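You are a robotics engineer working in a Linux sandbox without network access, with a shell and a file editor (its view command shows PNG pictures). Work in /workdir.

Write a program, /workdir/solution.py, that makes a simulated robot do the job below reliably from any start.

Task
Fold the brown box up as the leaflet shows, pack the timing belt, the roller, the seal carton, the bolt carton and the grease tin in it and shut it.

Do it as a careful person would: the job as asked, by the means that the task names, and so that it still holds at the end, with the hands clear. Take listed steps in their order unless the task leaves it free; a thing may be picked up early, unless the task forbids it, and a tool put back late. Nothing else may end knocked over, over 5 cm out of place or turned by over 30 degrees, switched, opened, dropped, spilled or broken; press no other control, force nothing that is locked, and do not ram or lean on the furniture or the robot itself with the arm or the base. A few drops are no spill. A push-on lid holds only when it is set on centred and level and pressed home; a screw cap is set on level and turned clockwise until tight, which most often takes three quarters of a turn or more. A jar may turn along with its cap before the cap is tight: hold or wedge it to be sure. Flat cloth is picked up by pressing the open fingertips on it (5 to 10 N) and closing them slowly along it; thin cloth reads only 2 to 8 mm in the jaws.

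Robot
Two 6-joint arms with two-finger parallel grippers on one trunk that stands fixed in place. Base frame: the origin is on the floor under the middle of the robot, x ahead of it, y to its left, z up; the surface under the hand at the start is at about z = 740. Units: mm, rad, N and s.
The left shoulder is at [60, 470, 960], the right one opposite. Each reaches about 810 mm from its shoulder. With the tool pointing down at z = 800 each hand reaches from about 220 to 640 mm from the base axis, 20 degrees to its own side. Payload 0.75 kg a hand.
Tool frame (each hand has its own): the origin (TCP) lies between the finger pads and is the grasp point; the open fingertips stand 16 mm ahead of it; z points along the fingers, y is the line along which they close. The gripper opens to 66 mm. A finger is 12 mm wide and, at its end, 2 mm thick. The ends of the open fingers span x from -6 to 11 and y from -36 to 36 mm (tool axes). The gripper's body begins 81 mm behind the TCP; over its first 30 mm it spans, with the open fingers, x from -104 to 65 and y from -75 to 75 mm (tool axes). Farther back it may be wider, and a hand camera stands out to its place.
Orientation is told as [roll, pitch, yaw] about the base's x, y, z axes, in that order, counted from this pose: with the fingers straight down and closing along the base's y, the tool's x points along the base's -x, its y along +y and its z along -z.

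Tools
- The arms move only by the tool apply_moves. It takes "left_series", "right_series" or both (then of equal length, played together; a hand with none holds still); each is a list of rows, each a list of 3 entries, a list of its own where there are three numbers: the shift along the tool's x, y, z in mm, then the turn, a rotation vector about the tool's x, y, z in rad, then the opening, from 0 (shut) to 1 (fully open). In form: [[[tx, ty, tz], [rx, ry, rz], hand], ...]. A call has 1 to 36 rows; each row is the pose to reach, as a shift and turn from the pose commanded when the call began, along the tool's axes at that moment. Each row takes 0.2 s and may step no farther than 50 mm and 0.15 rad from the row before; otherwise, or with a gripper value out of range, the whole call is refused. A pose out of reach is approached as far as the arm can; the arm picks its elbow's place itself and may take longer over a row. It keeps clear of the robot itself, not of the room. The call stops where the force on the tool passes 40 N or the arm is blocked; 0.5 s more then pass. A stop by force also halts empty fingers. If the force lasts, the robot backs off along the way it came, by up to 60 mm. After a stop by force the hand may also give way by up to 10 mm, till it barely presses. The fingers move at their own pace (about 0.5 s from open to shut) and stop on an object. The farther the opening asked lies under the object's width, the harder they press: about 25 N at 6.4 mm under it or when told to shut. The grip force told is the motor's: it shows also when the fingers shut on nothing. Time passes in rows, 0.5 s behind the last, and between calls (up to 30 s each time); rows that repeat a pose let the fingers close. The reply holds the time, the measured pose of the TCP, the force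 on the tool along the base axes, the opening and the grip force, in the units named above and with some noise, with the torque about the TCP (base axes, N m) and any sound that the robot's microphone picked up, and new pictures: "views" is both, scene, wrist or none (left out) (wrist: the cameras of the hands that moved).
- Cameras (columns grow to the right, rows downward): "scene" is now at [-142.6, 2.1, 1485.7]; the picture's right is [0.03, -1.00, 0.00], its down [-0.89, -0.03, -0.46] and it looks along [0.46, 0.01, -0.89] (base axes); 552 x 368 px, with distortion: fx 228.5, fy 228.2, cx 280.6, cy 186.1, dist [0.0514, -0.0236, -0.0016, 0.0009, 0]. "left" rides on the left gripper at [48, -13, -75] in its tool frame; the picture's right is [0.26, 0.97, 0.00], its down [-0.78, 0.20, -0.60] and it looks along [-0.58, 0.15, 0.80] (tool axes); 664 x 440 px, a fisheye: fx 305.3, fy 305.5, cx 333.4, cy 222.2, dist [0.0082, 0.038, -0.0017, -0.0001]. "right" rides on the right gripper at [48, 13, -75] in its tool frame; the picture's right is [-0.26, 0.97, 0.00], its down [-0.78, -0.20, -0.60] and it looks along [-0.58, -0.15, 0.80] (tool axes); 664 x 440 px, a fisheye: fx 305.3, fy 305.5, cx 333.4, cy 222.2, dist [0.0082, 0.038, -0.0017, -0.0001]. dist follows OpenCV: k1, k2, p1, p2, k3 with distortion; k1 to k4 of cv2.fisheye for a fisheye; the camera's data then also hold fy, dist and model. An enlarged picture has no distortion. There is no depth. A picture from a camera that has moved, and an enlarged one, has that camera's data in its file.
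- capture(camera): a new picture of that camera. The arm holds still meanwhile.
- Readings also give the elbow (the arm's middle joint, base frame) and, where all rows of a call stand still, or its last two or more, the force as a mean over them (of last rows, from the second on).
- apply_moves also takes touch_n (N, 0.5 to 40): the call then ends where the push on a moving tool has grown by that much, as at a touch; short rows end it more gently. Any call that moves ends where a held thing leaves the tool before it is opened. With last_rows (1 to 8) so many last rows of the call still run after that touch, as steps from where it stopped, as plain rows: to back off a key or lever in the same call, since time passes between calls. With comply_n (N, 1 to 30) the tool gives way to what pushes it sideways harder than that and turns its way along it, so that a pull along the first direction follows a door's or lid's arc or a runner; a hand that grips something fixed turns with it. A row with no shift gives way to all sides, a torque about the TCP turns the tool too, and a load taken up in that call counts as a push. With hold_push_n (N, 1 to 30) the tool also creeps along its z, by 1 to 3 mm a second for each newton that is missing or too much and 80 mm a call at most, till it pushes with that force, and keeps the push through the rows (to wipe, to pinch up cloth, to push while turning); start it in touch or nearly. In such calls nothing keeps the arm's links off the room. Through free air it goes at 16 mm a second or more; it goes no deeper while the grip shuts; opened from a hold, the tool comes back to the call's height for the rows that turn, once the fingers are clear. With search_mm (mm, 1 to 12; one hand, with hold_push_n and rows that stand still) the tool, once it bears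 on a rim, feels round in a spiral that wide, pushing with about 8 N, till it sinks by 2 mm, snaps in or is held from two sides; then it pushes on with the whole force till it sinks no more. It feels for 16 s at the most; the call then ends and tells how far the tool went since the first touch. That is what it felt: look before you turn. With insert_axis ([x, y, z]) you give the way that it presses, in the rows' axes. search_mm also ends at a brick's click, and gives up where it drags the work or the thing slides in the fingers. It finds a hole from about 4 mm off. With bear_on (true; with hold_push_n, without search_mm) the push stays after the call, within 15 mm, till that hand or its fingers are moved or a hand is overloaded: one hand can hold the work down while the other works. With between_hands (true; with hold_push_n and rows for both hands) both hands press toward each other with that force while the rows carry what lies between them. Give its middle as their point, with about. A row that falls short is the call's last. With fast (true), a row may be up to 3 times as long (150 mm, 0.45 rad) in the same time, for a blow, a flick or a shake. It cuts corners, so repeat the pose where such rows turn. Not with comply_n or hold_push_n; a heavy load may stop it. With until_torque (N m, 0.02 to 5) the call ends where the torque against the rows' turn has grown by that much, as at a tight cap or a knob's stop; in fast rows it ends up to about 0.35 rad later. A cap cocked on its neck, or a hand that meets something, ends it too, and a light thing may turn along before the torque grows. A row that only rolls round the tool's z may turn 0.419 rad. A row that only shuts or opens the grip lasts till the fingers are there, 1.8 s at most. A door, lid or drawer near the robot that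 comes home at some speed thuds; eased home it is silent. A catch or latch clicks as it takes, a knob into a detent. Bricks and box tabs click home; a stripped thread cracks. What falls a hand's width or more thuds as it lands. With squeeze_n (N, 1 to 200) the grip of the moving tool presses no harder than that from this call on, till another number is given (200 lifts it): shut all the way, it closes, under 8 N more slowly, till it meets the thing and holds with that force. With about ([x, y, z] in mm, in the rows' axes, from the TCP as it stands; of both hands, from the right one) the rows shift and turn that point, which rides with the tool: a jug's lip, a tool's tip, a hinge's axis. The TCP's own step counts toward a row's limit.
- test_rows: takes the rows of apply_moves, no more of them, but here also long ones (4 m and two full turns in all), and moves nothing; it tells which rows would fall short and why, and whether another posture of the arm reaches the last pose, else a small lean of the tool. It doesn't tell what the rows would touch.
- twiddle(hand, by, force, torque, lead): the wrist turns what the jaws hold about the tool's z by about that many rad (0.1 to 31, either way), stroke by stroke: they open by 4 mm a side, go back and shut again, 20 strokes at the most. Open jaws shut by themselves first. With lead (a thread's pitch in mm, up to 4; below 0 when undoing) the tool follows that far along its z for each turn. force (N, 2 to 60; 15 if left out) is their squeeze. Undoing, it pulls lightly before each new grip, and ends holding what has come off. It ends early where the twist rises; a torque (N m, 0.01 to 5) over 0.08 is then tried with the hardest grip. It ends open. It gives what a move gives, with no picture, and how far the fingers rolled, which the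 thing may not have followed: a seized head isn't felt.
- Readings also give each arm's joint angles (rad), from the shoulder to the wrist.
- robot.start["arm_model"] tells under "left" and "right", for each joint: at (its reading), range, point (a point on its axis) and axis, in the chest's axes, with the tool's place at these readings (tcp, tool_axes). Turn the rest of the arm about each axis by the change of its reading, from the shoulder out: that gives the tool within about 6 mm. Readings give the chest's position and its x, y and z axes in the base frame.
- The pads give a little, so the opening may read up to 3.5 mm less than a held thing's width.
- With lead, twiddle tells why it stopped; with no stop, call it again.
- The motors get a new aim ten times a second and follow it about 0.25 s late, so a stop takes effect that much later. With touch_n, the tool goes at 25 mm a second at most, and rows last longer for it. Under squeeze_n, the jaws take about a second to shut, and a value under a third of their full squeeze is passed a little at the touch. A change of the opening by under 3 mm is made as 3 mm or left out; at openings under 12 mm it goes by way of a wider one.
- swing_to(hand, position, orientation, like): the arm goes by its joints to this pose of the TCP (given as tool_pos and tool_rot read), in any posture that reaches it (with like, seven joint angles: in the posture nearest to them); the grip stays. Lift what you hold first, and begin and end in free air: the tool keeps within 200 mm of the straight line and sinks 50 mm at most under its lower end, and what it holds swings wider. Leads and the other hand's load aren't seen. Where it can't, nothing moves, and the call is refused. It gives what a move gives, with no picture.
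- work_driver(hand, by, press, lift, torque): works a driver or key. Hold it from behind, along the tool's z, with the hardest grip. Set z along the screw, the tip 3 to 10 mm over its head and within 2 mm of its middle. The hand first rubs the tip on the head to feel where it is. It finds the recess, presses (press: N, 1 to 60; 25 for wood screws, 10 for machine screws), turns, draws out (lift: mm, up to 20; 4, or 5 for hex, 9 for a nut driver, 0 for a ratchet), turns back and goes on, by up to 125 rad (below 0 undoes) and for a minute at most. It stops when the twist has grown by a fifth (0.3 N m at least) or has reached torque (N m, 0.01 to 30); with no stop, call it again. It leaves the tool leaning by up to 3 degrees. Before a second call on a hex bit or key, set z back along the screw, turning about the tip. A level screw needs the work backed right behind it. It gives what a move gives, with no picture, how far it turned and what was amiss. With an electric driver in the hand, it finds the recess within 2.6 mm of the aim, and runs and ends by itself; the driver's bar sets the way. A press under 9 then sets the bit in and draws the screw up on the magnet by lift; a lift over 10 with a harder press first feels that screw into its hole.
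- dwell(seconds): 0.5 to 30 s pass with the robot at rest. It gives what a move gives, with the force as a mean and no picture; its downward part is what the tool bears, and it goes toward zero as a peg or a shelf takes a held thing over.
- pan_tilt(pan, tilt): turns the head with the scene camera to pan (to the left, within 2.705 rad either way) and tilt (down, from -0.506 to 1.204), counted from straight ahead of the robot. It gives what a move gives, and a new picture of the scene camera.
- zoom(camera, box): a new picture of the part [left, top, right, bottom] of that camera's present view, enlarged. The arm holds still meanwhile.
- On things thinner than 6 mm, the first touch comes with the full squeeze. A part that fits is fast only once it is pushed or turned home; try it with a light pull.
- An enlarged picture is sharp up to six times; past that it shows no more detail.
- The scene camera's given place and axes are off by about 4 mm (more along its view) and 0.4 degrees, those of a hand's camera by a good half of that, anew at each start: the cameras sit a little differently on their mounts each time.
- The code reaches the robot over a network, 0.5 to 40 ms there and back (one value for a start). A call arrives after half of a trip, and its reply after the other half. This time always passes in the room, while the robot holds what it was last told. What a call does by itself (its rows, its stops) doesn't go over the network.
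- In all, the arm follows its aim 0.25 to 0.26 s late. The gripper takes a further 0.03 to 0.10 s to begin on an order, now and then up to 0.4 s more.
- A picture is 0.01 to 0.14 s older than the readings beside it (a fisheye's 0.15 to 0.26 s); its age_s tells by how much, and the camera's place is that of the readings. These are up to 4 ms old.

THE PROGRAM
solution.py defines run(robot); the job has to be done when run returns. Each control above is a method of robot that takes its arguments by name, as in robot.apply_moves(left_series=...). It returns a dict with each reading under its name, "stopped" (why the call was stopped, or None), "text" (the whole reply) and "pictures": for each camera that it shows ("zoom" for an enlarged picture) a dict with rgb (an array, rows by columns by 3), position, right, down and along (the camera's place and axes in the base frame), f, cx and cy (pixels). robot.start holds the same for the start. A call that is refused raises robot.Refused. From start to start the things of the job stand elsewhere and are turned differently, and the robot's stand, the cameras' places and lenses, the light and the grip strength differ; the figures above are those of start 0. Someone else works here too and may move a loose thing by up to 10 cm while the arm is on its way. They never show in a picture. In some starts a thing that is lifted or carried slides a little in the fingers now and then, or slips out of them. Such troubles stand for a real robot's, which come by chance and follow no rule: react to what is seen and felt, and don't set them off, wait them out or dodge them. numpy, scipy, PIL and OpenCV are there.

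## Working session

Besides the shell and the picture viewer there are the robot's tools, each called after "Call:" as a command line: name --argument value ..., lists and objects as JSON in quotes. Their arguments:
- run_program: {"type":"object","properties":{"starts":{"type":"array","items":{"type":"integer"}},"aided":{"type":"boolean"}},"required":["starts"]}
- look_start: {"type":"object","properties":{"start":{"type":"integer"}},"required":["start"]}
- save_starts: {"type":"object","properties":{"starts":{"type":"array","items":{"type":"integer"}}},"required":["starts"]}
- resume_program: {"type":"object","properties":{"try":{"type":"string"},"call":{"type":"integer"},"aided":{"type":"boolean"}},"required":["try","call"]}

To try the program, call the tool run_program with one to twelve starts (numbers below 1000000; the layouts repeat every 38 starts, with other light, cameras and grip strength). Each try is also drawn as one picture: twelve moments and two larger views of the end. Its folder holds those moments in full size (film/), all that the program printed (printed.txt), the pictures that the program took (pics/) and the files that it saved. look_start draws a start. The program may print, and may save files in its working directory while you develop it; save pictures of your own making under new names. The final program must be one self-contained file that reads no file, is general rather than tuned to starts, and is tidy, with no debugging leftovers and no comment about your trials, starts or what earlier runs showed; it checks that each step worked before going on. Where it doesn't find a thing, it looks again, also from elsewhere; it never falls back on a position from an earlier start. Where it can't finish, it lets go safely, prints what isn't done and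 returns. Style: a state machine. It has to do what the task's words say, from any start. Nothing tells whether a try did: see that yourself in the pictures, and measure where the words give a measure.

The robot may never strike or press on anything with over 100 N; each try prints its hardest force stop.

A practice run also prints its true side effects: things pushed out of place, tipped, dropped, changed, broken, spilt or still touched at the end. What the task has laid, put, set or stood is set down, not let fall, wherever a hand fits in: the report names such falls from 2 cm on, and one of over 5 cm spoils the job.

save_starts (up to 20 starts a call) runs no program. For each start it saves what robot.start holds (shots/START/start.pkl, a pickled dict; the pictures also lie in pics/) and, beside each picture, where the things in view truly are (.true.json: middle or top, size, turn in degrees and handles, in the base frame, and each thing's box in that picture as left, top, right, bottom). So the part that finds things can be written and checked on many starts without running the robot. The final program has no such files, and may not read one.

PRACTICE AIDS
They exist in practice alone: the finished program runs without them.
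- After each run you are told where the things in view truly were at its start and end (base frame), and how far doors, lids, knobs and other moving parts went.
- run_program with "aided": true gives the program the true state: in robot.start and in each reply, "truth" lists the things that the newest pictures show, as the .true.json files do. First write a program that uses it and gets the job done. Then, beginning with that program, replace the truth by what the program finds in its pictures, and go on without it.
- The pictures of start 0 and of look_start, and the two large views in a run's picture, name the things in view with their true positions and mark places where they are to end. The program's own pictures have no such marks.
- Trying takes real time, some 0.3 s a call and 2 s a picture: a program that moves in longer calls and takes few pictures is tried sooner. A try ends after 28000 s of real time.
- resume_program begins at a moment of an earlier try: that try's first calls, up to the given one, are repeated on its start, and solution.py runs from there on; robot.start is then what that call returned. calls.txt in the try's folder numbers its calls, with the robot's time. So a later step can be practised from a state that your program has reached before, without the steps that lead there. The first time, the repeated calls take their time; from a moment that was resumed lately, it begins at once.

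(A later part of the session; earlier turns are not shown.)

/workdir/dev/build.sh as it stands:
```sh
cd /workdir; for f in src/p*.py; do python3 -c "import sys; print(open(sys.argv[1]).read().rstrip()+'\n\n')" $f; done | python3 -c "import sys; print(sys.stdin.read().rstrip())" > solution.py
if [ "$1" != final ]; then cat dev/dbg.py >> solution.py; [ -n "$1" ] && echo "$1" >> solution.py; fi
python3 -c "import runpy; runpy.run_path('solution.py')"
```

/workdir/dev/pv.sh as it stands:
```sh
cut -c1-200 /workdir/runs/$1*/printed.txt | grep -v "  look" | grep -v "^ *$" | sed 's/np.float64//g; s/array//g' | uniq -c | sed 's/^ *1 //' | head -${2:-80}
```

```bash
cd /workdir && for r in 147_start57 148_start77; do grep "NOTE\|Failed\|_front\[" runs/$r/printed.txt | cut -c1-150; grep -A3 "seat_" runs/$r/moves.txt | sed 's/fs=.*//; s/front:[0-9]*//; s/w 0.0\/0//g' | cut -c1-230 | tail -22; done; sh dev/build.sh "RUN='145';STOP_AT='raise the near side';MAX_FAIL=3"
```

```text
  roll_front[532] w=15.4 fw=91 wt=34 iw=131 fs=90 ffe=90 fbe=88 ns=90 nbe=90
   NOTE[544] heard: click, click lock_front:1513 front:2072
  lock_front[548] w=30.3 fw=89 wt=92 iw=87 fs=90 ffe=90 fbe=88 ns=90 nfe=90 nbe=90
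  seat_front[562] w=0.0 fw=89 wt=93 iw=86 fs=90 ffe=90 fbe=88 ns=90 nfe=90 nbe=90
549 travel:551 approach:1191 seat_ | r* at [ 451. -149.   80.] err [ 0.8  0.5 -1.3] push [0. 0. 0.] F [ 4.  1. -2.]  g 24 # fw=89 wt=92 iw=87 
550 descend:560 seat_ front:2074 | r* at [ 451. -149.   77.] err [1.4 0.9 1.6] push [0. 0. 0.] F [ 1. -0.  1.]  g 23 # fw=89 wt=92 iw=87 
551 descend:560 seat_ front:2074 | r* at [ 450. -149.   66.] err [1.9 1.1 1.2] push [0. 0. 0.] F [1. 1. 2.]  g 23 # fw=89 wt=92 iw=87 
552 descend:560 seat_ front:2074 | r* at [ 449. -150.   59.] err [ 1.9  0.9 -0.1] push [0. 0. 0.] F [-0. -1.  2.]  g 24 # fw=89 wt=92 iw=87 
553 travel:551 approach:1191 seat_ | l* at [ 341. -148.   80.] err [ 0.6 -1.4  2.7] push [0. 0. 0.] F [-2.  4.  2.]  g 26 # fw=89 wt=92 iw=87 
554 descend:560 seat_ front:2074 | l* at [ 341. -148.   77.] err [ 0.1 -0.9  2.3] push [0. 0. 0.] F [-3.  4.  2.]  g 26 # fw=89 wt=92 iw=87 
555 descend:560 seat_ front:2074 | l* at [ 341. -147.   65.] err [-0.5 -2.7  3.8] push [0. 0. 0.] F [-0. -1.  0.]  g 26 # fw=89 wt=92 iw=87 
556 descend:560 seat_ front:2074 | l* at [ 341. -146.   57.] err [ 1.3 -2.1  3.8] push [0. 0. 0.] F [ 0. -1.  1.]  g 26 # fw=89 wt=92 iw=87 
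557 seat_ front:2074 | l* at [ 340. -146.   46.] err [ 1.5 -1.1  5.5] push [ 0.  0. -4.] F [-2.  6. 12.]  g 26 | r* at [ 449. -150.   50.] err [ 1.1 -0.   3.1] push [ 0.  0. -4.] F [-4. -5. 13.]  g 23 # fw=89 wt=92 iw=87 
558 seat_ front:2074 | l* at [ 340. -146.   46.] err [ 1.5 -1.9  5.4] push [  0.   0. -12.] F [-1.  4. 19.]  g 26 | r* at [ 449. -150.   50.] err [ 1.  -1.   2.9] push [  0.   0. -12.] F [-3. -4. 22.]  g 24 # fw=89 wt=92 iw=87 
559 seat_ front:2074 | l* at [ 340. -146.   46.] err [ 1.5 -1.5  5. ] push [  0.   0. -20.] F [-1.  4. 23.]  g 26 | r* at [ 449. -150.   50.] err [ 1.1 -0.5  3. ] push [  0.   0. -20.] F [-1. -1. 26.]  g 24 # fw=90 wt=95 iw=86 
560 seat_ front:2074 | l* at [ 340. -146.   46.] err [ 1.8 -1.5  4.8] push [  0.   0. -28.] F [ 1.  1. 30.]  g 26 | r* at [ 449. -150.   50.] err [ 1.2 -0.4  2.9] push [  0.   0. -25.] F [-0. -1. 32.]  g 24 # fw=90 wt=95 iw=86 
561 seat_ front:2074 | l* at [ 340. -146.   46.] err [ 1.8 -1.5  4.8] push [  0.   0. -29.] F [ 1.  2. 34.]  g 25 | r* at [ 449. -150.   50.] err [ 1.3 -0.5  2.8] push [  0.   0. -25.] F [-0. -1. 33.]  g 24 # fw=90 wt=95 iw=86 
562 seat_ front:2074 | l* at [ 340. -146.   86.] err [ 0.6 -0.5 -0.9] push [0. 0. 0.] F [ 2. -4. -2.]  g 26 | r* at [ 449. -150.   90.] err [ 1.  -0.1 -1.5] push [0. 0. 0.] F [ 0.  1. -3.]  g 24 # fw=89 wt=93 iw=86 
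563 travel:551 park:1205  | l* at [280. 500. 280.] err [0.1 0.1 3.7] push [0. 0. 0.] F [2. 1. 0.] w 65.8/66 g 0 # fw=89 wt=93 iw=86 
564 travel:551 peer:1240 front_stands:2049 | r* at [ 396. -181.  110.] err [ 1.   1.1 -0.6] push [0. 0. 0.] F [-3. -4. -0.] w 66.0/66 g 0 # fw=89 wt=93 iw=86 
566 wait:554 wrist:1050 look:1147 | r* at [ 396. -181.  110.] err [ 1.1  1.2 -0.5] push [0. 0. 0.] F [-3. -3.  0.] w 66.0/66 g 0 # fw=89 wt=93 iw=86 
  roll_front[469] w=9.2 fw=91 wt=53 iw=124 fs=90 ffe=90 fbe=88 ns=90 nbe=88
   NOTE[481] heard: click, click lock_front:1513 front:2072
  lock_front[485] w=30.5 fw=89 wt=92 iw=87 fs=90 ffe=90 fbe=88 ns=90 nfe=90 nbe=88
  seat_front[499] w=0.0 fw=89 wt=93 iw=86 fs=90 ffe=90 fbe=88 ns=90 nfe=90 nbe=88
486 travel:551 approach:1191 seat_ | r* at [ 458. -144.   80.] err [ 1.5 -0.4 -0.5] push [0. 0. 0.] F [ 4.  1. -1.]  g 25 # fw=89 wt=92 iw=87 
487 descend:560 seat_ front:2074 | r* at [ 458. -144.   77.] err [ 2.2 -0.2  1.3] push [0. 0. 0.] F [-0. -0.  2.]  g 25 # fw=89 wt=92 iw=87 
488 descend:560 seat_ front:2074 | r* at [ 456. -144.   66.] err [2.1 0.7 1.6] push [0. 0. 0.] F [ 1. -0.  1.]  g 25 # fw=89 wt=92 iw=87 
489 descend:560 seat_ front:2074 | r* at [ 456. -145.   59.] err [2.8 0.3 1.1] push [0. 0. 0.] F [ 1. -0.  2.]  g 25 # fw=89 wt=92 iw=87 
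490 travel:551 approach:1191 seat_ | l* at [ 348. -142.   80.] err [1.6 0.6 2.1] push [0. 0. 0.] F [-4.  6.  2.]  g 23 # fw=89 wt=92 iw=87 
491 descend:560 seat_ front:2074 | l* at [ 348. -142.   77.] err [2.  0.1 2. ] push [0. 0. 0.] F [-2.  4.  2.]  g 23 # fw=89 wt=92 iw=87 
492 descend:560 seat_ front:2074 | l* at [ 346. -142.   65.] err [ 2.5 -0.5  3.9] push [0. 0. 0.] F [0. 1. 2.]  g 22 # fw=89 wt=92 iw=87 
493 descend:560 seat_ front:2074 | l* at [ 346. -142.   57.] err [ 2.1 -1.   5.1] push [0. 0. 0.] F [ 0. -0.  2.]  g 22 # fw=89 wt=92 iw=87 
494 seat_ front:2074 | l* at [ 346. -141.   45.] err [ 1.6 -1.8  9. ] push [ 0.  0. -4.] F [-3.  7. 12.]  g 23 | r* at [ 455. -144.   49.] err [ 1.3 -1.1  2.4] push [ 0.  0. -4.] F [-2. -5. 12.]  g 25 # fw=89 wt=92 iw=87 
495 seat_ front:2074 | l* at [ 346. -141.   45.] err [ 1.9 -2.5  8.8] push [  0.   0. -12.] F [-3.  4. 18.]  g 23 | r* at [ 455. -144.   49.] err [ 1.6 -1.2  2.3] push [  0.   0. -12.] F [-3. -4. 18.]  g 25 # fw=89 wt=92 iw=87 
496 seat_ front:2074 | l* at [ 346. -141.   45.] err [ 2.  -2.8  8.5] push [  0.   0. -20.] F [-1.  2. 26.]  g 22 | r* at [ 455. -144.   49.] err [ 1.9 -1.6  1.9] push [  0.   0. -20.] F [-4. -4. 26.]  g 24 # fw=90 wt=95 iw=86 
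497 seat_ front:2074 | l* at [ 346. -141.   45.] err [ 2.  -2.7  8.4] push [  0.   0. -25.] F [-3.  4. 28.]  g 22 | r* at [ 455. -144.   49.] err [ 1.8 -1.4  1.9] push [  0.   0. -24.] F [-0. -2. 31.]  g 25 # fw=90 wt=95 iw=86 
498 seat_ front:2074 | l* at [ 346. -141.   45.] err [ 2.1 -2.4  8.1] push [  0.   0. -28.] F [-3.  5. 33.]  g 22 | r* at [ 455. -144.   49.] err [ 1.8 -1.4  1.9] push [  0.   0. -24.] F [ 1. -1. 29.]  g 25 # fw=90 wt=95 iw=86 
499 seat_ front:2074 | l* at [ 346. -141.   85.] err [-0.1  0.2 -2.9] push [0. 0. 0.] F [ 0. -0. -2.]  g 23 | r* at [ 455. -144.   89.] err [-0.2  1.4 -0.8] push [0. 0. 0.] F [ 0. -1. -2.]  g 25 # fw=89 wt=93 iw=86 
500 travel:551 park:1205  | l* at [280. 500. 280.] err [ 0.9 -0.5  3.8] push [0. 0. 0.] F [4. 0. 0.] w 65.5/66 g 0 # fw=89 wt=93 iw=86 
501 travel:551 peer:1240 front_stands:2049 | r* at [ 402. -176.  110.] err [ 0.6 -0.3 -0.7] push [0. 0. 0.] F [-4. -3. -0.] w 66.0/66 g 0 # fw=89 wt=93 iw=86 
503 wait:554 wrist:1050 look:1147 | r* at [ 402. -176.  110.] err [ 0.8 -0.3 -0.6] push [0. 0. 0.] F [-3. -4. -0.] w 66.0/66 g 0 # fw=89 wt=93 iw=86 
```

Call:
resume_program --try "145_start58" --call 72 --aided true

```text
start 58: the program ran to its end; ended at 363 s after 129 calls; force stops 0; side effects: none; picture: runs/149_start58/film.png
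truly, at the start (base frame, mm): brown box middle [301.0, -110.0, 741.0], turned -14.0 degrees; timing belt middle [615.0, -427.0, 753.0], turned 69.0 degrees; brown box inside top [302.0, -109.0, 743.0], turned -14.0 degrees; roller middle [379.0, -412.0, 753.0], turned -108.0 degrees; seal carton middle [325.0, 339.0, 751.0], turned 176.0 degrees; bolt carton middle [471.0, 265.0, 752.0], turned -140.0 degrees; grease tin middle [698.0, 256.0, 752.0], turned -107.0 degrees; brown box right front ear middle [393.0, -255.0, 741.0], turned to -0.0 degrees (shut 90.0, open 0.0); brown box front wall middle [272.0, -222.0, 741.0], turned to -0.0 degrees (shut 90.0, open 0.0); brown box wall top middle [266.0, -249.0, 741.0], turned to -0.0 degrees (shut 90.0, open 0.0); brown box left lid wing middle [246.0, 141.0, 741.0], turned to 0.0 degrees (shut 90.0, open 0.0); brown box left back ear middle [208.0, 32.0, 741.0], turned to 0.0 degrees (shut 90.0, open 0.0); brown box back wall middle [330.0, 2.0, 741.0], turned to -0.0 degrees (shut 90.0, open 0.0); brown box lid middle [357.0, 109.0, 741.0], turned to 0.0 degrees (shut 90.0, open 0.0); brown box inner wall middle [259.0, -275.0, 741.0], turned to 0.0 degrees (shut 90.0, open 0.0); brown box right side middle [423.0, -142.0, 741.0], turned to 0.0 degrees (shut 90.0, open 0.0)
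truly, at the end (base frame, mm): brown box middle [382.0, -66.0, 741.0], turned -3.0 degrees; timing belt middle [615.0, -427.0, 753.0], turned 69.0 degrees; brown box inside top [382.0, -65.0, 743.0], turned -3.0 degrees; roller middle [366.0, -459.0, 753.0], turned -104.0 degrees; seal carton middle [377.0, 393.0, 751.0], turned -89.0 degrees; bolt carton middle [457.0, 394.0, 752.0], turned 91.0 degrees; grease tin middle [698.0, 256.0, 752.0], turned -107.0 degrees; brown box back wall middle [388.0, 49.0, 742.0], turned to 0.0 degrees (shut 90.0, open 0.0); brown box left back ear middle [263.0, 55.0, 742.0], turned to 0.2 degrees (shut 90.0, open 0.0); brown box left side middle [256.0, -60.0, 742.0], turned to 0.3 degrees (shut 90.0, open 0.0); brown box right side middle [482.0, -72.0, 766.0], turned to 91.8 degrees (shut 90.0, open 0.0); brown box right back ear middle [506.0, 36.0, 766.0], turned to -40.1 degrees (shut 90.0, open 0.0); brown box lid middle [394.0, 160.0, 742.0], turned to -0.0 degrees (shut 90.0, open 0.0); brown box left lid wing middle [279.0, 169.0, 742.0], turned to 0.3 degrees (shut 90.0, open 0.0); brown box front wall middle [376.0, -182.0, 742.0], turned to 0.2 degrees (shut 90.0, open 0.0); brown box left front ear middle [250.0, -177.0, 742.0], turned to 0.2 degrees (shut 90.0, open 0.0)
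truly, parts that move: brown box right front ear turns from 90 (shut) to 0 (open) degrees: -0 at the start, -77 to -0 on the way, -40 at the end; brown box front wall turns from 90 (shut) to 0 (open) degrees: -0 at the start, -0 to 0.5 on the way, 0.2 at the end; brown box wall top turns from 90 (shut) to 0 (open) degrees: -0 at the start, -0.1 to -0 on the way, -0.1 at the end; brown box left lid wing turns from 90 (shut) to 0 (open) degrees: 0 at the start, 0 to 0.3 on the way, 0.3 at the end; brown box left back ear turns from 90 (shut) to 0 (open) degrees: 0 at the start, 0 to 0.2 on the way, 0.2 at the end; brown box back wall turns from 90 (shut) to 0 (open) degrees: -0 at the start, -0 to 0.3 on the way, 0 at the end; brown box lid turns from 90 (shut) to 0 (open) degrees: 0 at the start, -0.4 to 0 on the way, -0 at the end; brown box inner wall turns from 90 (shut) to 0 (open) degrees: 0 at the start, 0 to 0 on the way, -0 at the end
```

```bash
cd /workdir && sed -n 175,302p src/p1_model.py; ls pics start0/pics | head -40; ls dev | tr '\n' ' '
```

```text
            mirrored((HALF_X, -EAR_Y), (149.6, -EAR_Y), (149.6, EAR_Y), (HALF_X, EAR_Y)))
        add(f'{end} front ear', f'{end} side', (0, -EAR_Y), -EY,
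            mirrored((104.5, -EAR_Y), (104.5, -148.2), (137.5, -148.2), (147.6, -128.2), (147.6, -EAR_Y)))
        add(f'{end} back ear', f'{end} side', (0, EAR_Y), EY,
            mirrored((104.5, EAR_Y), (104.5, 143.2), (138, 143.2), (147.6, 123.2), (147.6, EAR_Y)))
        add(f'{end} wing', 'lid', (s * WING_X, 0), s * EX,
            mirrored((WING_X, 146), (104, 147.5), (113, 153), (122, 163), (130, 175.5), (137, 189), (137, 290.5),
                     (WING_X, 306)))
    return panels


PANELS = make_panels()


def spring_back(angle):
    """Where a crease comes to rest after it was bent this far."""
    return max(0.0, 0.65 * (angle - 15))


def spring(angle, farthest=0.0):
    """How far (rad) a crease at `angle` is strained, once it has been bent as far as `farthest`."""
    return max(0.0, np.radians(angle - max(0.0, 0.68 * (max(farthest, angle) - 15))))


class Box:
    """Where the box stands and how each crease is bent."""

    def __init__(self, x, y, turn, angles=None):
        self.place = np.array([x, y, turn], float)
        self.angles = dict(angles or dict.fromkeys(PANELS, 0.0))

    @property
    def axes(self):
        return yaw(self.place[2])

    @property
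    def origin(self):
        return np.r_[self.place[:2], TABLE]

    def at(self, *point):
        return self.origin + self.axes @ np.array(point, float)

    def local(self, point):
        return (point - self.origin) @ self.axes

    def tool(self, closing, lean=ZERO):
        return self.axes @ tool_axes(closing, lean)

    def changed(self, by=ZERO, angles=()):
        return Box(*(self.place + by), {**self.angles, **dict(angles)})

    def frames(self):
        """For each panel the turn and shift that take its flat coordinates to the base frame."""
        frames = {None: (self.axes, self.origin)}
        for name, panel in PANELS.items():
            axes, shift = frames[panel.parent]
            bend = rotation(panel.axis * np.radians(self.angles[name]))
            frames[name] = axes @ bend, shift + axes @ (panel.hinge - bend @ panel.hinge)
        del frames[None]
        return frames

    def corners(self):
        return [PANELS[name].corners @ axes.T + shift for name, (axes, shift) in self.frames().items()]

    def solids(self):
        return [block(PANELS[name].corners.min(0), PANELS[name].corners.max(0), *frame)
                for name, frame in self.frames().items()]


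# size: length, width, height; slot: its place in the box; closing: the box axis along which it is held there
Kind = namedtuple('Kind', 'size shape slot closing')
KINDS = {
    'timing belt': Kind((137, 43, 26), 'oval', (-52, 7), EX),
    'roller': Kind((50, 50, 27), 'round', (63, -29), EY),
    'seal carton': Kind((50, 50, 22), 'square', (4, 38), EY),
    'bolt carton': Kind((62, 36, 24), 'oblong', (3, -31), EX),
    'grease tin': Kind((44, 44, 24), 'round', (62, 38), EY),
}
UPRIGHT, ON_SIDE, ON_END = range(3)
STANCES = np.eye(3), roll(np.pi / 2), roll(np.pi / 2) @ yaw(np.pi / 2)


def prism(shape, length, width, bottom, top):
    if shape in ('square', 'oblong'):
        flat = np.array([(1, 1), (-1, 1), (-1, -1), (1, -1)]) * (length / 2, width / 2)
    else:
        flat = heading(np.arange(7.5, 360, 15)).T * width / 2
        flat[:, 0] += np.sign(flat[:, 0]) * (length - width) / 2
    return np.array([(x, y, z) for z in (bottom, top) for x, y in flat])


class Item:
    """A part to be packed: the middle of its underside, the yaw of its length, and how it stands."""

    def __init__(self, name, foot, turn=0.0, stance=UPRIGHT):
        self.name, self.kind = name, KINDS[name]
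        self.foot, self.turn, self.stance = np.array(foot, float), turn, stance
        self.size = np.abs(STANCES[stance] @ self.kind.size)

    @property
    def tipped(self):
        return self.stance != UPRIGHT

    def moved(self, step):
        return Item(self.name, self.foot + step, self.turn, self.stance)

    def at(self, points):
        """Where points of the item are, given as they lie when it stands upright at the origin."""
        middle = self.foot + self.size[2] / 2 * UP
        return middle + (points - self.kind.size[2] / 2 * UP) @ (yaw(self.turn) @ STANCES[self.stance]).T

    def corners(self, margin=0):
        length, width, height = self.kind.size
        return self.at(prism(self.kind.shape, length + 2 * margin, width + 2 * margin, 0, height))

    def outline(self, margin=0):
        flat = np.unique(self.corners(margin)[:, :2].round(2), axis=0)
        return flat[hull(flat)]

    def solid(self):
        length, width, height = self.size
        return block((-length / 2, -width / 2, 0), (length / 2, width / 2, height), yaw(self.turn), self.foot)

    def spheres(self):
        length, width, height = self.size
        return np.array([np.r_[self.foot + yaw(self.turn) @ (x, y, height / 2), 15]
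                         for x in np.linspace(12 - length / 2, length / 2 - 12, 2 + int(length / 60))
                         for y in (12 - width / 2, width / 2 - 12)])
pics:
all.png
leaf.png
m.png
mosaic.png

start0/pics:
000_left.json
000_left.png
000_right.json
000_right.png
000_scene.json
000_scene.png
a10.py a11.py a12.py a13.py a14.py a15.py a16.py a17.py a5.py a6.py a7.py a8.py a9.py b1.py b2.py b3.py b4.py base.py build.sh c1.py cal_obs.pkl cam.py col.py dbg.py drop.py dry.py e1.py e10.py e11.py e12.py e13.py e14.py e15.py e16.py e17.py e18.py e19.py e2.py e20.py e21.py e22.py e23.py e24.py e25.py e26.py e27.py e28.py e29.py e3.py e30.py e31.py e32.py e33.py e34.py e35.py e36.py e37.py e38.py e39.py e4.py e40.py e41.py e5.py e6.py e7.py e8.py e9.py ed.py ev.sh fold.py g.sh h.py kin.py last.sh lib0.py lid.py lidstat.py log.sh mk.sh mo.py mont.py mv.sh mv2.sh mv3.sh o.png pack.py pinchstat.py poses.npy pv.sh reg.py reg2.py sum.sh t1.py t2.py trk.py trk2.py v1.py v2.py x1.py x2.py x3.py x4.py x40.py x41.py x42.py x43.py x5.py x6.py x90.py zm.py 
```

```bash
cd /workdir && cat src/p3_vision.py
```

```text
# ------------------------------------------------------------------------------------------- pictures

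# Where the open fingers stand in the right hand's picture, in rad from its middle; the left one is mirrored.
OWN_FINGERS = ([(-0.35, -0.22), (-0.25, -0.11), (-0.36, 0.8), (-1.2, 0.8), (-1.2, 0.09), (-0.79, 0.08)],
               [(0.26, -0.38), (1.2, -0.35), (1.2, 0.8), (0.73, 0.8), (0.26, -0.22)])

Edges = namedtuple('Edges', 'panels flat normals pixels')


def tints(colours):
    """Lightness, and red over blue and red over green as shares of it. The table reads 1, 0, 0."""
    red, green, blue = np.moveaxis(colours, -1, 0)
    light = (red + green + blue) / 3 + 0.01
    return light, (red - blue) / light, (red - green) / light


def is_card(light, warm, red):
    return (light > 0.4) & (warm > 0.22) & (warm < 0.95) & (red > 0.15 * warm) & (red < 0.7 * warm)


def is_table(light, warm, red):
    return (light > 0.55) & (light < 1.5) & (abs(warm) < 0.13) & (abs(red) < 0.1)


def is_paper(light, warm, red):
    return (light > 1.35) & (abs(warm) < 0.25) & (abs(red) < 0.12)


def is_black(light, warm, red):
    return (light < 0.5) & (abs(warm) * light < 0.08)


def is_green(light, warm, red):
    return (light > 0.3) & (red < -0.10) & (red < warm - 0.02)


def is_red(light, warm, red):
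    return (light > 0.3) & (red > 0.5) & (red > 0.75 * warm)


def is_yellow(light, warm, red):
    return (light > 0.5) & (warm - 2 * red > 0.27) & (warm > 0.33) & (red > -0.15)


# The part of an item that is told by its colour, and the colour of a band round it.
Mark = namedtuple('Mark', 'test corners label', defaults=(None,))
MARKS = {
    'timing belt': Mark(is_black, prism('oval', 137, 43, 0, 26), is_paper),
    'roller': Mark(is_green, prism('round', 35, 35, 26, 27)),
    'seal carton': Mark(is_red, prism('square', 50, 50, 0, 22)),
    'bolt carton': Mark(is_yellow, prism('oblong', 62, 36, 0, 24)),
    'grease tin': Mark(is_green, prism('round', 44, 44, 16, 24)),
}
TIPPED_MARKS = {**MARKS, 'timing belt': Mark(is_paper, prism('oblong', 56, 1, 0, 26) + 21 * EY)}


class View:
    """A picture with its camera, in colours relative to the table's. `arm` is the one that carries the camera."""

    def __init__(self, picture, errors, arms, arm=None):
        self.arm, self.name, self.nearest = arm, arm.name if arm else 'scene', 0
        self.focal = np.array([picture['f'], picture.get('fy', picture['f'])])
        self.centre, self.lens = np.array([picture['cx'], picture['cy']]), picture.get('dist', np.zeros(5))
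        u, _, v = np.linalg.svd(np.column_stack([picture['right'], picture['down'], picture['along']]))
        self.given = np.array(picture['position'], float), u @ v
        if arm:
            self.joints = arm.joints() - arm.offsets
            place, axes = arm.forward(self.joints)[:2]
            self.given = (self.given[0] - place) @ axes, axes.T @ self.given[1]
        self.correct(errors)
        self.free = self.unhidden(picture['rgb'].shape[:2], [other for other in arms if other is not arm])
        self.colours = cv2.GaussianBlur(picture['rgb'].astype(np.float32), (0, 0), 0.6)
        self.colours /= self.table_colour()

    def correct(self, errors):
        """Place the camera. The errors are its shift and turn, and for a hand's camera the joints' zero errors."""
        self.place, self.axes = self.given[0] + errors[:3], rotation(errors[3:6]) @ self.given[1]
        if self.arm:
            place, axes = self.arm.forward(self.joints + errors[6:])[:2]
            self.place, self.axes = place + axes @ self.place, axes @ self.axes

    def pixels(self, points):
        seen, k = (points - self.place) @ self.axes, self.lens
        if self.arm:
            radius = np.hypot(seen[..., :1], seen[..., 1:2]) + 1e-9
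            angle = np.arctan2(radius, seen[..., 2:])
            flat = seen[..., :2] / radius * angle * np.polyval([*k[::-1], 1], angle ** 2)
        else:
            flat = seen[..., :2] / np.maximum(seen[..., 2:], 1)
            flat = flat * np.polyval([k[4], k[1], k[0], 1], np.minimum((flat ** 2).sum(-1, keepdims=True), 3))
        return flat * self.focal + self.centre

    def flatten(self, points):
        """Where the rays through these points meet the table."""
        rays = points - self.place
        return self.place[:2] + rays[..., :2] * (TABLE - self.place[2]) / np.minimum(rays[..., 2:], -10)

    def unhidden(self, shape, arms):
        free = np.ones(shape, np.float32)
        if self.arm:
            free[:] = 0
            cv2.circle(free, tuple(self.centre.astype(int).tolist()), int(1.05 * self.focal[0]), 1, -1)
            for finger in OWN_FINGERS:
                cv2.fillPoly(free, [np.int32(finger * self.focal * (self.arm.sign, 1) + self.centre)], 0)
        ring = heading(np.arange(0, 360, 36)).T
        for *centre, radius in np.vstack([arm.spheres() for arm in arms]):
            ray = unit(centre - self.place)
            if ray @ self.axes[:, 2] > 0.3:
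                across = unit(np.cross(ray, self.axes[:, 0]))
                limb = centre + (radius + 5) * ring @ [across, np.cross(ray, across)]
                cv2.fillConvexPoly(free, np.int32(self.pixels(limb)), 0)
        return free

    def hide(self, corners):
        pixels = self.pixels(corners)
        if np.abs(pixels).max() < 2000:
            cv2.fillConvexPoly(self.free, cv2.convexHull(np.int32(pixels)), 0)

    def sample(self, pixels):
        """The colours at these pixels, and whether nothing of the robot covers them."""
        colours, free = (cv2.remap(layer, pixels.astype(np.float32), None, cv2.INTER_LINEAR)
                         for layer in (self.colours, self.free))
        return colours, free > 0.99

    def shows(self, ground):
        """Whether points on the table are in front of the robot's platform and not seen too flatly."""
        edge = self.flatten(np.array([PLATFORM_EDGE + 8, 0, PLATFORM_TOP]))[0]
        reach = np.linalg.norm(ground[..., :2] - self.place[:2], axis=-1)
        return (ground[..., 0] > max(edge, self.nearest)) & (reach < 2.2 * (self.place[2] - TABLE))

    def table_colour(self):
        ground = grid((230, -480), (800, 560), 6)
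        colours, free = self.sample(self.pixels(ground))
        colours = colours[free & self.shows(ground) & (colours.sum(-1) > 150)]
        if len(colours) < 50:
            raise Trouble(f'the {self.name} camera sees too little of the table')
        warm = tints(colours)[1]
        return np.percentile(colours[warm < np.percentile(warm, 10) + 0.07], 45, axis=0)

    # ---- the box's outline

    def rim(self, box):
        """Points on the box's silhouette: their panels, their flat coordinates, their shadows, the way out."""
        rows, polygons = [], []
        for index, (panel, corners) in enumerate(zip(PANELS.values(), box.corners())):
            ring = hull(self.flatten(corners))
            polygons.append(self.flatten(corners[ring]))
            for a, b, out in zip(ring, np.roll(ring, -1), outward(polygons[-1])):
                length = np.linalg.norm(corners[b] - corners[a])
                share = np.arange(3, length - 2.5, 4)[:, None] / length
                rows.append(np.hstack([share * 0 + index, panel.corners[a] + share * (panel.corners[b] - panel.corners[a]),
                                       self.flatten(corners[a] + share * (corners[b] - corners[a])), share * 0 + out]))
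        rows = np.vstack(rows)
        for polygon, step in product(polygons, (1, 5)):
            rows = rows[outside(polygon, rows[:, 4:6] + step * rows[:, 6:]) > 0]
        rows = rows[self.shows(rows[:, 4:6])]
        return rows[:, 0].astype(int), rows[:, 1:4], rows[:, 4:6], rows[:, 6:]

    def edges(self, box, reach):
        """Where the card ends in the picture, within `reach` pixels of where it is expected to."""
        panels, flat, shadows, out = self.rim(box)
        if not len(panels):
            return Edges(panels, flat, shadows, shadows)
        here, along, beyond = (self.pixels(np.c_[shadows + step, np.full(len(out), TABLE)])
                               for step in (0, out[:, ::-1] * (1, -1), out))
        normals = (along - here)[:, ::-1] * (1, -1) / np.linalg.norm(along - here, axis=1)[:, None]
        normals *= np.sign((normals * (beyond - here)).sum(1))[:, None]
        steps, each = np.arange(-reach - 3, reach + 3.1, 0.5), np.arange(len(here))
        colours, free = self.sample(here[:, None] + normals[:, None] * steps[:, None])
        fall = -gaussian_filter1d(colours[..., 0] - colours[..., 2], 1.5, axis=1, order=1)
        peak = 6 + np.argmax((fall * np.roll(free, 6, 1) * np.roll(free, -6, 1))[:, 6:-6], axis=1)
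        before, top, after = (fall[each, peak + k] for k in (-1, 0, 1))
        shift = (before - after) / (2 * (before - 2 * top + after) - 1e-9)
        light, warm, _ = tints(colours[each, peak + 6])
        good = (free[each, peak - 6] & free[each, peak + 6] & is_card(*tints(colours[each, peak - 6]))
                & (warm < 0.2) & (light > 0.45) & (abs(shift) < 1))
        found = here + normals * (steps[peak] + shift / 2)[:, None]
        return Edges(panels[good], flat[good], normals[good], found[good])


def misfit(box, views, edges):
    """How many pixels the model's edges lie from the ones that were found."""
    axes, shifts = (np.array(part) for part in zip(*box.frames().values()))
    return np.concatenate([
        ((view.pixels(np.einsum('nij,nj->ni', axes[e.panels], e.flat) + shifts[e.panels]) - e.pixels) * e.normals).sum(1)
        for view, e in zip(views, edges)])


class Patch:
    """A piece of the table as one view shows it: +1 where a colour is, -1 where it is not, 0 where hidden."""

    def __init__(self, view, low, high, step, test):
        self.view, self.step, self.ground = view, step, grid(low, high, step)
        colours, free = view.sample(view.pixels(self.ground))
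        tint = tints(colours)
        self.marked = test(*tint)
        self.known = free & view.shows(self.ground) & (self.marked | (tint[0] > 0.4))
        self.marked &= self.known
        self.votes = self.vote()

    def vote(self):
        return cv2.GaussianBlur(np.float32(2 * self.marked - 1) * self.known, (0, 0), 1.2) * self.step ** 2

    def cover(self, bodies):
        cover = np.zeros(self.known.shape, np.uint8)
        for corners in bodies:
            cells = (self.view.flatten(corners) - self.ground[0, 0, :2])[:, ::-1] / self.step
            cv2.fillConvexPoly(cover, cv2.convexHull(np.int32(cells * 16)), 1, shift=4)
        return cover

    def score(self, bodies):
        return self.votes[self.cover(bodies) > 0].sum()

    def agreement(self, bodies):
        """The share of the bodies' outline and of the colour near it that is common to both, and the share in view."""
        cover = self.cover(bodies)
        near = cv2.dilate(cover, np.ones((1 + 2 * round(12 / self.step),) * 2, np.uint8)) > 0
        seen = (cover > 0) & self.known
        return (seen & self.marked).sum() / max(1, (seen | near & self.marked).sum()), seen.sum() / max(1, cover.sum())

    def blobs(self, smallest):
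        """Masks of the coloured regions of at least this area, with their print and holes filled."""
        closed = cv2.morphologyEx(np.uint8(self.marked), cv2.MORPH_CLOSE, np.ones((1 + 2 * round(3 / self.step),) * 2))
        for contour in cv2.findContours(closed, cv2.RETR_EXTERNAL, cv2.CHAIN_APPROX_SIMPLE)[0]:
            if cv2.contourArea(cv2.convexHull(contour)) * self.step ** 2 > smallest:
                yield cv2.fillConvexPoly(np.zeros_like(closed), cv2.convexHull(contour), 1) > 0


def box_patch(view, box, margin, step):
    shadows = view.flatten(np.vstack(box.corners()))
    return Patch(view, np.maximum(shadows.min(0) - margin, (150, -700)), np.minimum(shadows.max(0) + margin, 900),
                 step, is_card)


def search_box(view, box):
    """The place where the box, bent as it is, best fits the card in a wide view."""
    patch, best = box_patch(view, box, 320, 4), []
    for turn in np.radians(np.arange(-48, 49, 4)):
        turned = box.changed((0, 0, turn - box.place[2]))
        cover = patch.cover(turned.corners())
        shape = 1.5 * np.float32(cover) - 0.5 * cv2.dilate(cover, np.ones((9, 9)))
        anchor = np.int32((box.place[:2] - patch.ground[0, 0, :2]) / 4)
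        scores = cv2.filter2D(patch.votes, -1, shape, anchor=tuple(anchor[::-1].tolist()), borderType=cv2.BORDER_CONSTANT)
        cell = np.unravel_index(scores.argmax(), scores.shape)
        best.append((scores.max(), turned.changed(np.r_[(cell - anchor) * 4, 0])))
    return max(best, key=lambda entry: entry[0])[1]


def fit_box(views, box, loose=(), bent=()):
    """The box as the views show it, and how well. The `bent` creases may be a little off, the `loose` ones far."""
    patches, expected = [box_patch(view, box, 70, 2) for view in views], box.angles

    def score(trial):
        corners = trial.corners()
        return (sum(patch.score(corners) for patch in patches)
                - 0.05 * sum((trial.angles[name] - expected[name]) ** 2 for name in loose))

    for chain, steps in (FRONT, (10, 18, 15)), (BACK, (10, 10)):
        if set(chain) <= set(loose):
            shapes = product(*(range(0, 91, step) for step in steps))
            box = max((box.changed(angles=zip(chain, shape)) for shape in shapes), key=score)
    for _ in range(2):
        for name in loose:
            angles = np.arange(-48 if 'ear' in name else 0, 113, 4)
            box = max((box.changed(angles={name: angle}) for angle in angles), key=score)
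        box = box.changed(climb(lambda by: score(box.changed(by)), ZERO, (4, 4, 0.02)))
    names = [name for name in PANELS if name in loose or name in bent]
    spread = np.r_[5, 5, 0.02, [8 if name in loose else 1.5 for name in names]]

    def varied(x):
        return box.changed(x[:3], {name: box.angles[name] + by for name, by in zip(names, x[3:])})

    change = np.zeros(len(spread))
    for reach in (8, 5, 3):
        edges = [view.edges(varied(change), reach) for view in views]
        change = estimate(lambda x: misfit(varied(x), views, edges), spread, reach / 4, change)
    box = varied(change)
    return box, patches[0].agreement(box.corners())[0]


def fit_cameras(views, box):
    """The errors of all cameras and joints that make these views of the flat blank agree, and the blank's place."""
    hand = [3] * 3 + [0.004] * 3 + [0.01, 0.01, 0.01, 0.03, 0.03, 0.1]
    spread = np.r_[15, 15, 0.02, [4] * 3, [0.007] * 3, hand, hand]

    def apply(x):
        errors = {'scene': x[3:9], 'left': x[9:21], 'right': x[21:]}
        for view in views:
            view.correct(errors[view.name])
        return box.changed(x[:3]), errors

    change = np.zeros(len(spread))
    for reach in (40, 28, 18, 11, 7, 4, 3):
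        edges = [view.edges(apply(change)[0], reach if view.arm else min(reach, 8)) for view in views]
        change = estimate(lambda x: misfit(apply(x)[0], views, edges), spread, reach / 3, change)
    box, errors = apply(change)
    for name in errors:
        good = sum((abs(misfit(box, [view], [e])) < 1.5).sum() for view, e in zip(views, edges) if view.name == name)
        if good < (100 if name == 'scene' else 400):
            raise Trouble(f'the {name} camera\'s pictures of the blank do not fit together')
    return box, errors


def item_patch(view, low, high, step, mark, walls):
    """Where an item's colour is, or may be behind `walls`; a band's colour counts only between two parts of that."""
    patch = Patch(view, low, high, step, mark.test)

    def bridged(reach):
        far_off = cv2.distanceTransform(np.uint8(~patch.marked), cv2.DIST_L2, 5) > reach / step
        return cv2.distanceTransform(np.uint8(~far_off), cv2.DIST_L2, 5) > reach / step

    if mark.label:
        patch.marked |= bridged(3) | bridged(55) & Patch(view, low, high, step, mark.label).marked
    patch.known &= patch.marked | (patch.cover(walls) == 0)
    return patch


def fit_item(patch, name, stance, mark, middle):
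    """The item, standing this way, that best fits the colour round `middle`; the shares in common and in view."""
    view, turning = patch.view, stance != UPRIGHT or KINDS[name].shape != 'round'
    facing = np.arctan2(*(view.place[:2] - middle)[::-1]) * turning

    def placed(x):
        return Item(name, (x[0], x[1], TABLE), x[2], stance)

    def coloured(x):
        return placed(x).at(mark.corners)

    def score(x):
        return patch.score([coloured(x)])

    starts = [np.r_[2 * middle - view.flatten(coloured((*middle, turn))).mean(0), turn]
              for turn in facing + np.radians(np.arange(0, 180 if turning else 1, 6))]
    x = climb(score, max(starts, key=score), (2, 2, 0.04 * turning))
    return placed(x), *patch.agreement([coloured(x)])


def sightings(view, name, low, high, screen, stance, walls, least):
    """Places in a part of the table where an item may be standing this way, each with how well it fits.

    Pictures on the `screen` don't count. The `walls` may hide the item, but the `least` share of it must show.
    """
    if stance == ON_END and KINDS[name].shape != 'oblong':
        return
    mark, shadow = (MARKS if stance == UPRIGHT else TIPPED_MARKS)[name], view.flatten(screen)
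    wide = item_patch(view, np.subtract(low, 60), np.add(high, 60), 2, mark, ())
    area, reach = np.sort(np.ptp(mark.corners, axis=0))[1:].prod(), 0.9 * KINDS[name].size[0] + 15
    for blob in wide.blobs(0.25 * area):
        middle = wide.ground[blob].mean(0)[:2]
        if blob.sum() * 4 > 4 * area or outside(shadow[hull(shadow)], middle) < 0:
            continue
        patch = item_patch(view, middle - reach, middle + reach, 1, mark, walls)
        shape = max(patch.blobs(0), key=np.sum, default=None)
        if shape is None or (shape & patch.marked).sum() < 0.55 * (shape & patch.known).sum():
            continue
        patch.marked, patch.known = shape, patch.known | shape
        patch.votes = patch.vote()
        item, common, in_view = fit_item(patch, name, stance, mark, middle)
        top = grid(item.foot - 15, item.foot + 15, 2) + item.size[2] * UP
        labelled = not mark.label or mark.label(*tints(view.sample(view.pixels(top))[0])).mean() > 0.3
        if common > 0.72 and in_view > least and labelled and np.all((item.foot[:2] > low) & (item.foot[:2] < high)):
            yield common, item


def find_leaflet(view):
    """The leaflet's foot line: its x and the y of its middle."""
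    patch = Patch(view, (400, -450), (800, 450), 2, is_paper)
    patch.marked = cv2.morphologyEx(np.uint8(patch.marked), cv2.MORPH_OPEN, np.ones((3, 3))) > 0
    blob = max(patch.blobs(20000), key=np.sum, default=None)
    if blob is None:
        raise Trouble('the leaflet is not in view')
    points = patch.ground[blob]
    foot = np.percentile(points[:, 0], 1) - 2
    ends = points[abs(points[:, 0] - foot - 20) < 4, 1]
    return np.array([foot, (ends.min() + ends.max()) / 2])
```

View /workdir/pics/leaf.png

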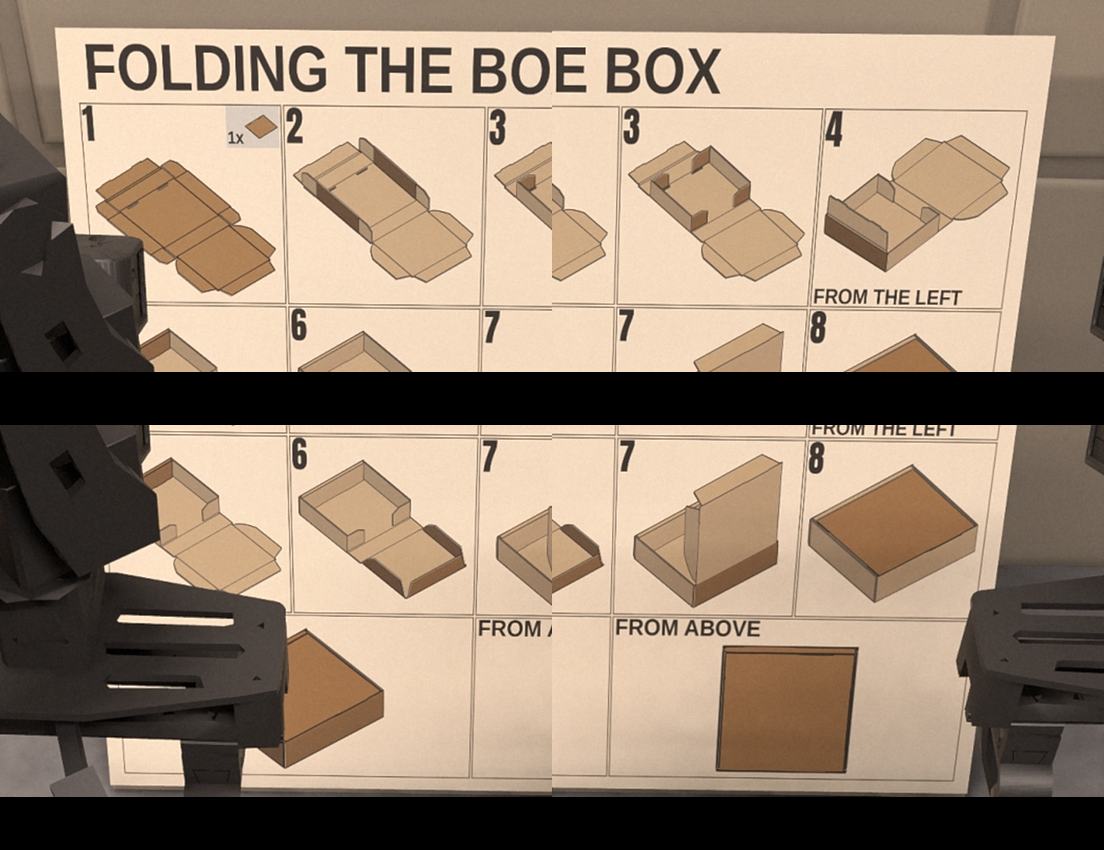

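View /workdir/runs/145_start79/film.png

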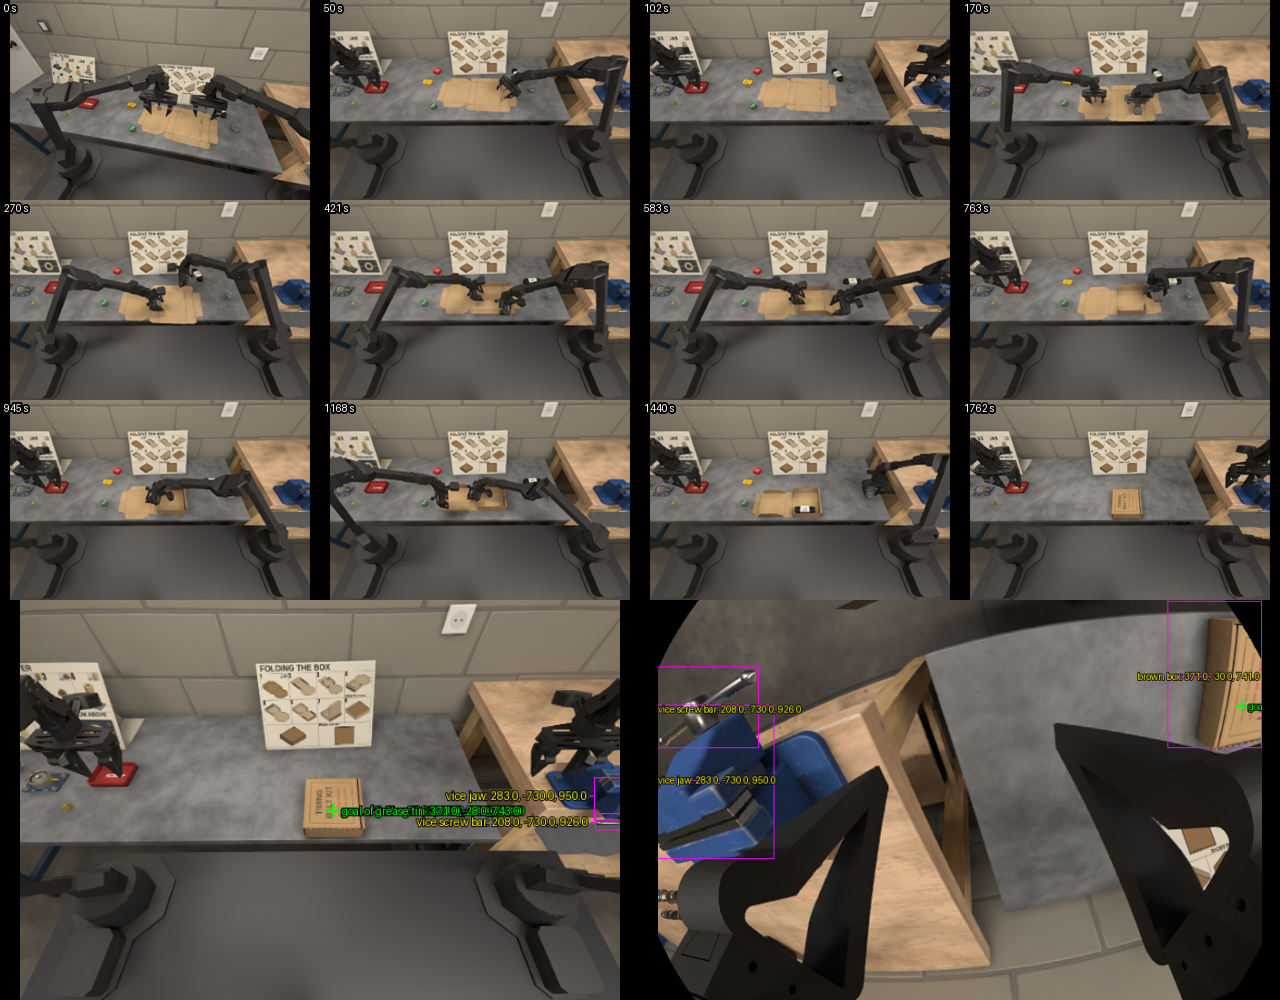

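```bash
cd /workdir && for d in $(ls runs | sort -n); do o=$(grep -h "^== " runs/$d/printed.txt 2>/dev/null | grep -o "raise the lid\|pack\|shut\|back wall" | uniq | tr '\n' ','); case "$o" in *lid,pack*|*wall,pack*) echo $d $o;; esac; done | head -20; grep -l "pack" dev/*.py | head; for d in runs/145_*; do grep -A4 "^== pack" $d/printed.txt | grep "plan\[" | sed "s/np.float64//; s/array.*//; s/ *plan\[[0-9]*\]//" | tr '\n' ' '; echo; done
```

```text
dev/drop.py
dev/e35.py
dev/e38.py
dev/lidstat.py
dev/reg2.py
 ('timing belt', (0.48), 'right', (90, -20),   ('roller', 0.9, 'right', (90, 20),   ('seal carton', (0.37), 'left', (360, 30),   ('bolt carton', 0.85, 'left', (90, 30),   ('grease tin', (0.2), 'left', (420, -40),  
 ('timing belt', 1.0, 'right', (270, 0),   ('roller', (0.92), 'right', (90, 10),   ('seal carton', 0.95, 'left', (90, 10),   ('bolt carton', 0.85, 'left', (270, 30),   ('grease tin', (0.81), 'left', (150, 30),  
 ('timing belt', 0.95, 'right', (90, 10),   ('roller', (0.91), 'right', (90, 10),   ('seal carton', 0.95, 'left', (90, 10),   ('bolt carton', (0.84), 'left', (90, 30),   ('grease tin', (0.48), 'left', (420, -40),  
 ('timing belt', (0.91), 'right', (270, 10),   ('roller', 0.9, 'right', (90, 20),   ('seal carton', 0.95, 'left', (90, 10),   ('bolt carton', (0.74), 'left', (90, 20),   ('grease tin', (0.29), 'left', (420, -40),  
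 ('timing belt', 1.0, 'right', (90, 0),   ('roller', (0.91), 'right', (90, 10),   ('seal carton', 0.95, 'left', (90, 10),   ('bolt carton', (0.73), 'left', (90, 20),   ('bolt carton', (0.68), 'left', (90, -20),   ('grease tin', (0.81), 'left', (210, 30),  
 ('timing belt', 1.0, 'right', (270, 0),   ('roller', 0.8, 'right', (120, -40),   ('seal carton', 0.95, 'left', (90, 10),   ('bolt carton', 0.85, 'left', (90, 30),   ('grease tin', (0.8), 'left', (90, 30),  
 ('timing belt', 1.0, 'right', (90, 0),   ('roller', (0.91), 'right', (90, 10),   ('seal carton', 0.95, 'left', (90, 10),   ('bolt carton', 0, None, None, None)  ('bolt carton', 0, None, None, None)  ('grease tin', (0.8), 'left', (150, 30),  
 ('timing belt', 1.0, 'right', (90, 0),   ('roller', (0.92), 'right', (90, 10),   ('seal carton', 0.95, 'left', (90, 10),   ('bolt carton', 0.85, 'left', (90, 30),   ('grease tin', (0.81), 'left', (240, 30),  
 ('timing belt', 1.0, 'right', (90, 0),   ('timing belt', 1.0, 'right', (90, 0),   ('roller', (0.93), 'right', (90, 10),   ('seal carton', (0.69), 'left', (360, 30),   ('bolt carton', (0.84), 'left', (90, 30),   ('grease tin', (0.79), 'left', (90, 30),  
 ('timing belt', (0.89), 'right', (90, 20),   ('roller', (0.92), 'right', (90, 10),   ('seal carton', 0.95, 'left', (90, 10),   ('bolt carton', (0.82), 'left', (90, 30),   ('grease tin', (0.8), 'left', (180, 30),  
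 ('timing belt', 1.0, 'right', (270, 0),   ('roller', (0.94), 'right', (90, 10),   ('seal carton', 0.95, 'left', (90, 10),   ('bolt carton', (0.85), 'left', (90, 30),   ('grease tin', (0.8), 'left', (420, 30),  
 ('timing belt', 1.0, 'right', (90, 0),   ('roller', 0.9, 'right', (90, 20),   ('seal carton', 0.95, 'left', (90, 10),   ('bolt carton', (0.6), 'left', (270, 30),   ('grease tin', 0.85, 'left', (150, 30),   ('grease tin', 0.85, 'left', (150, 30),  
```

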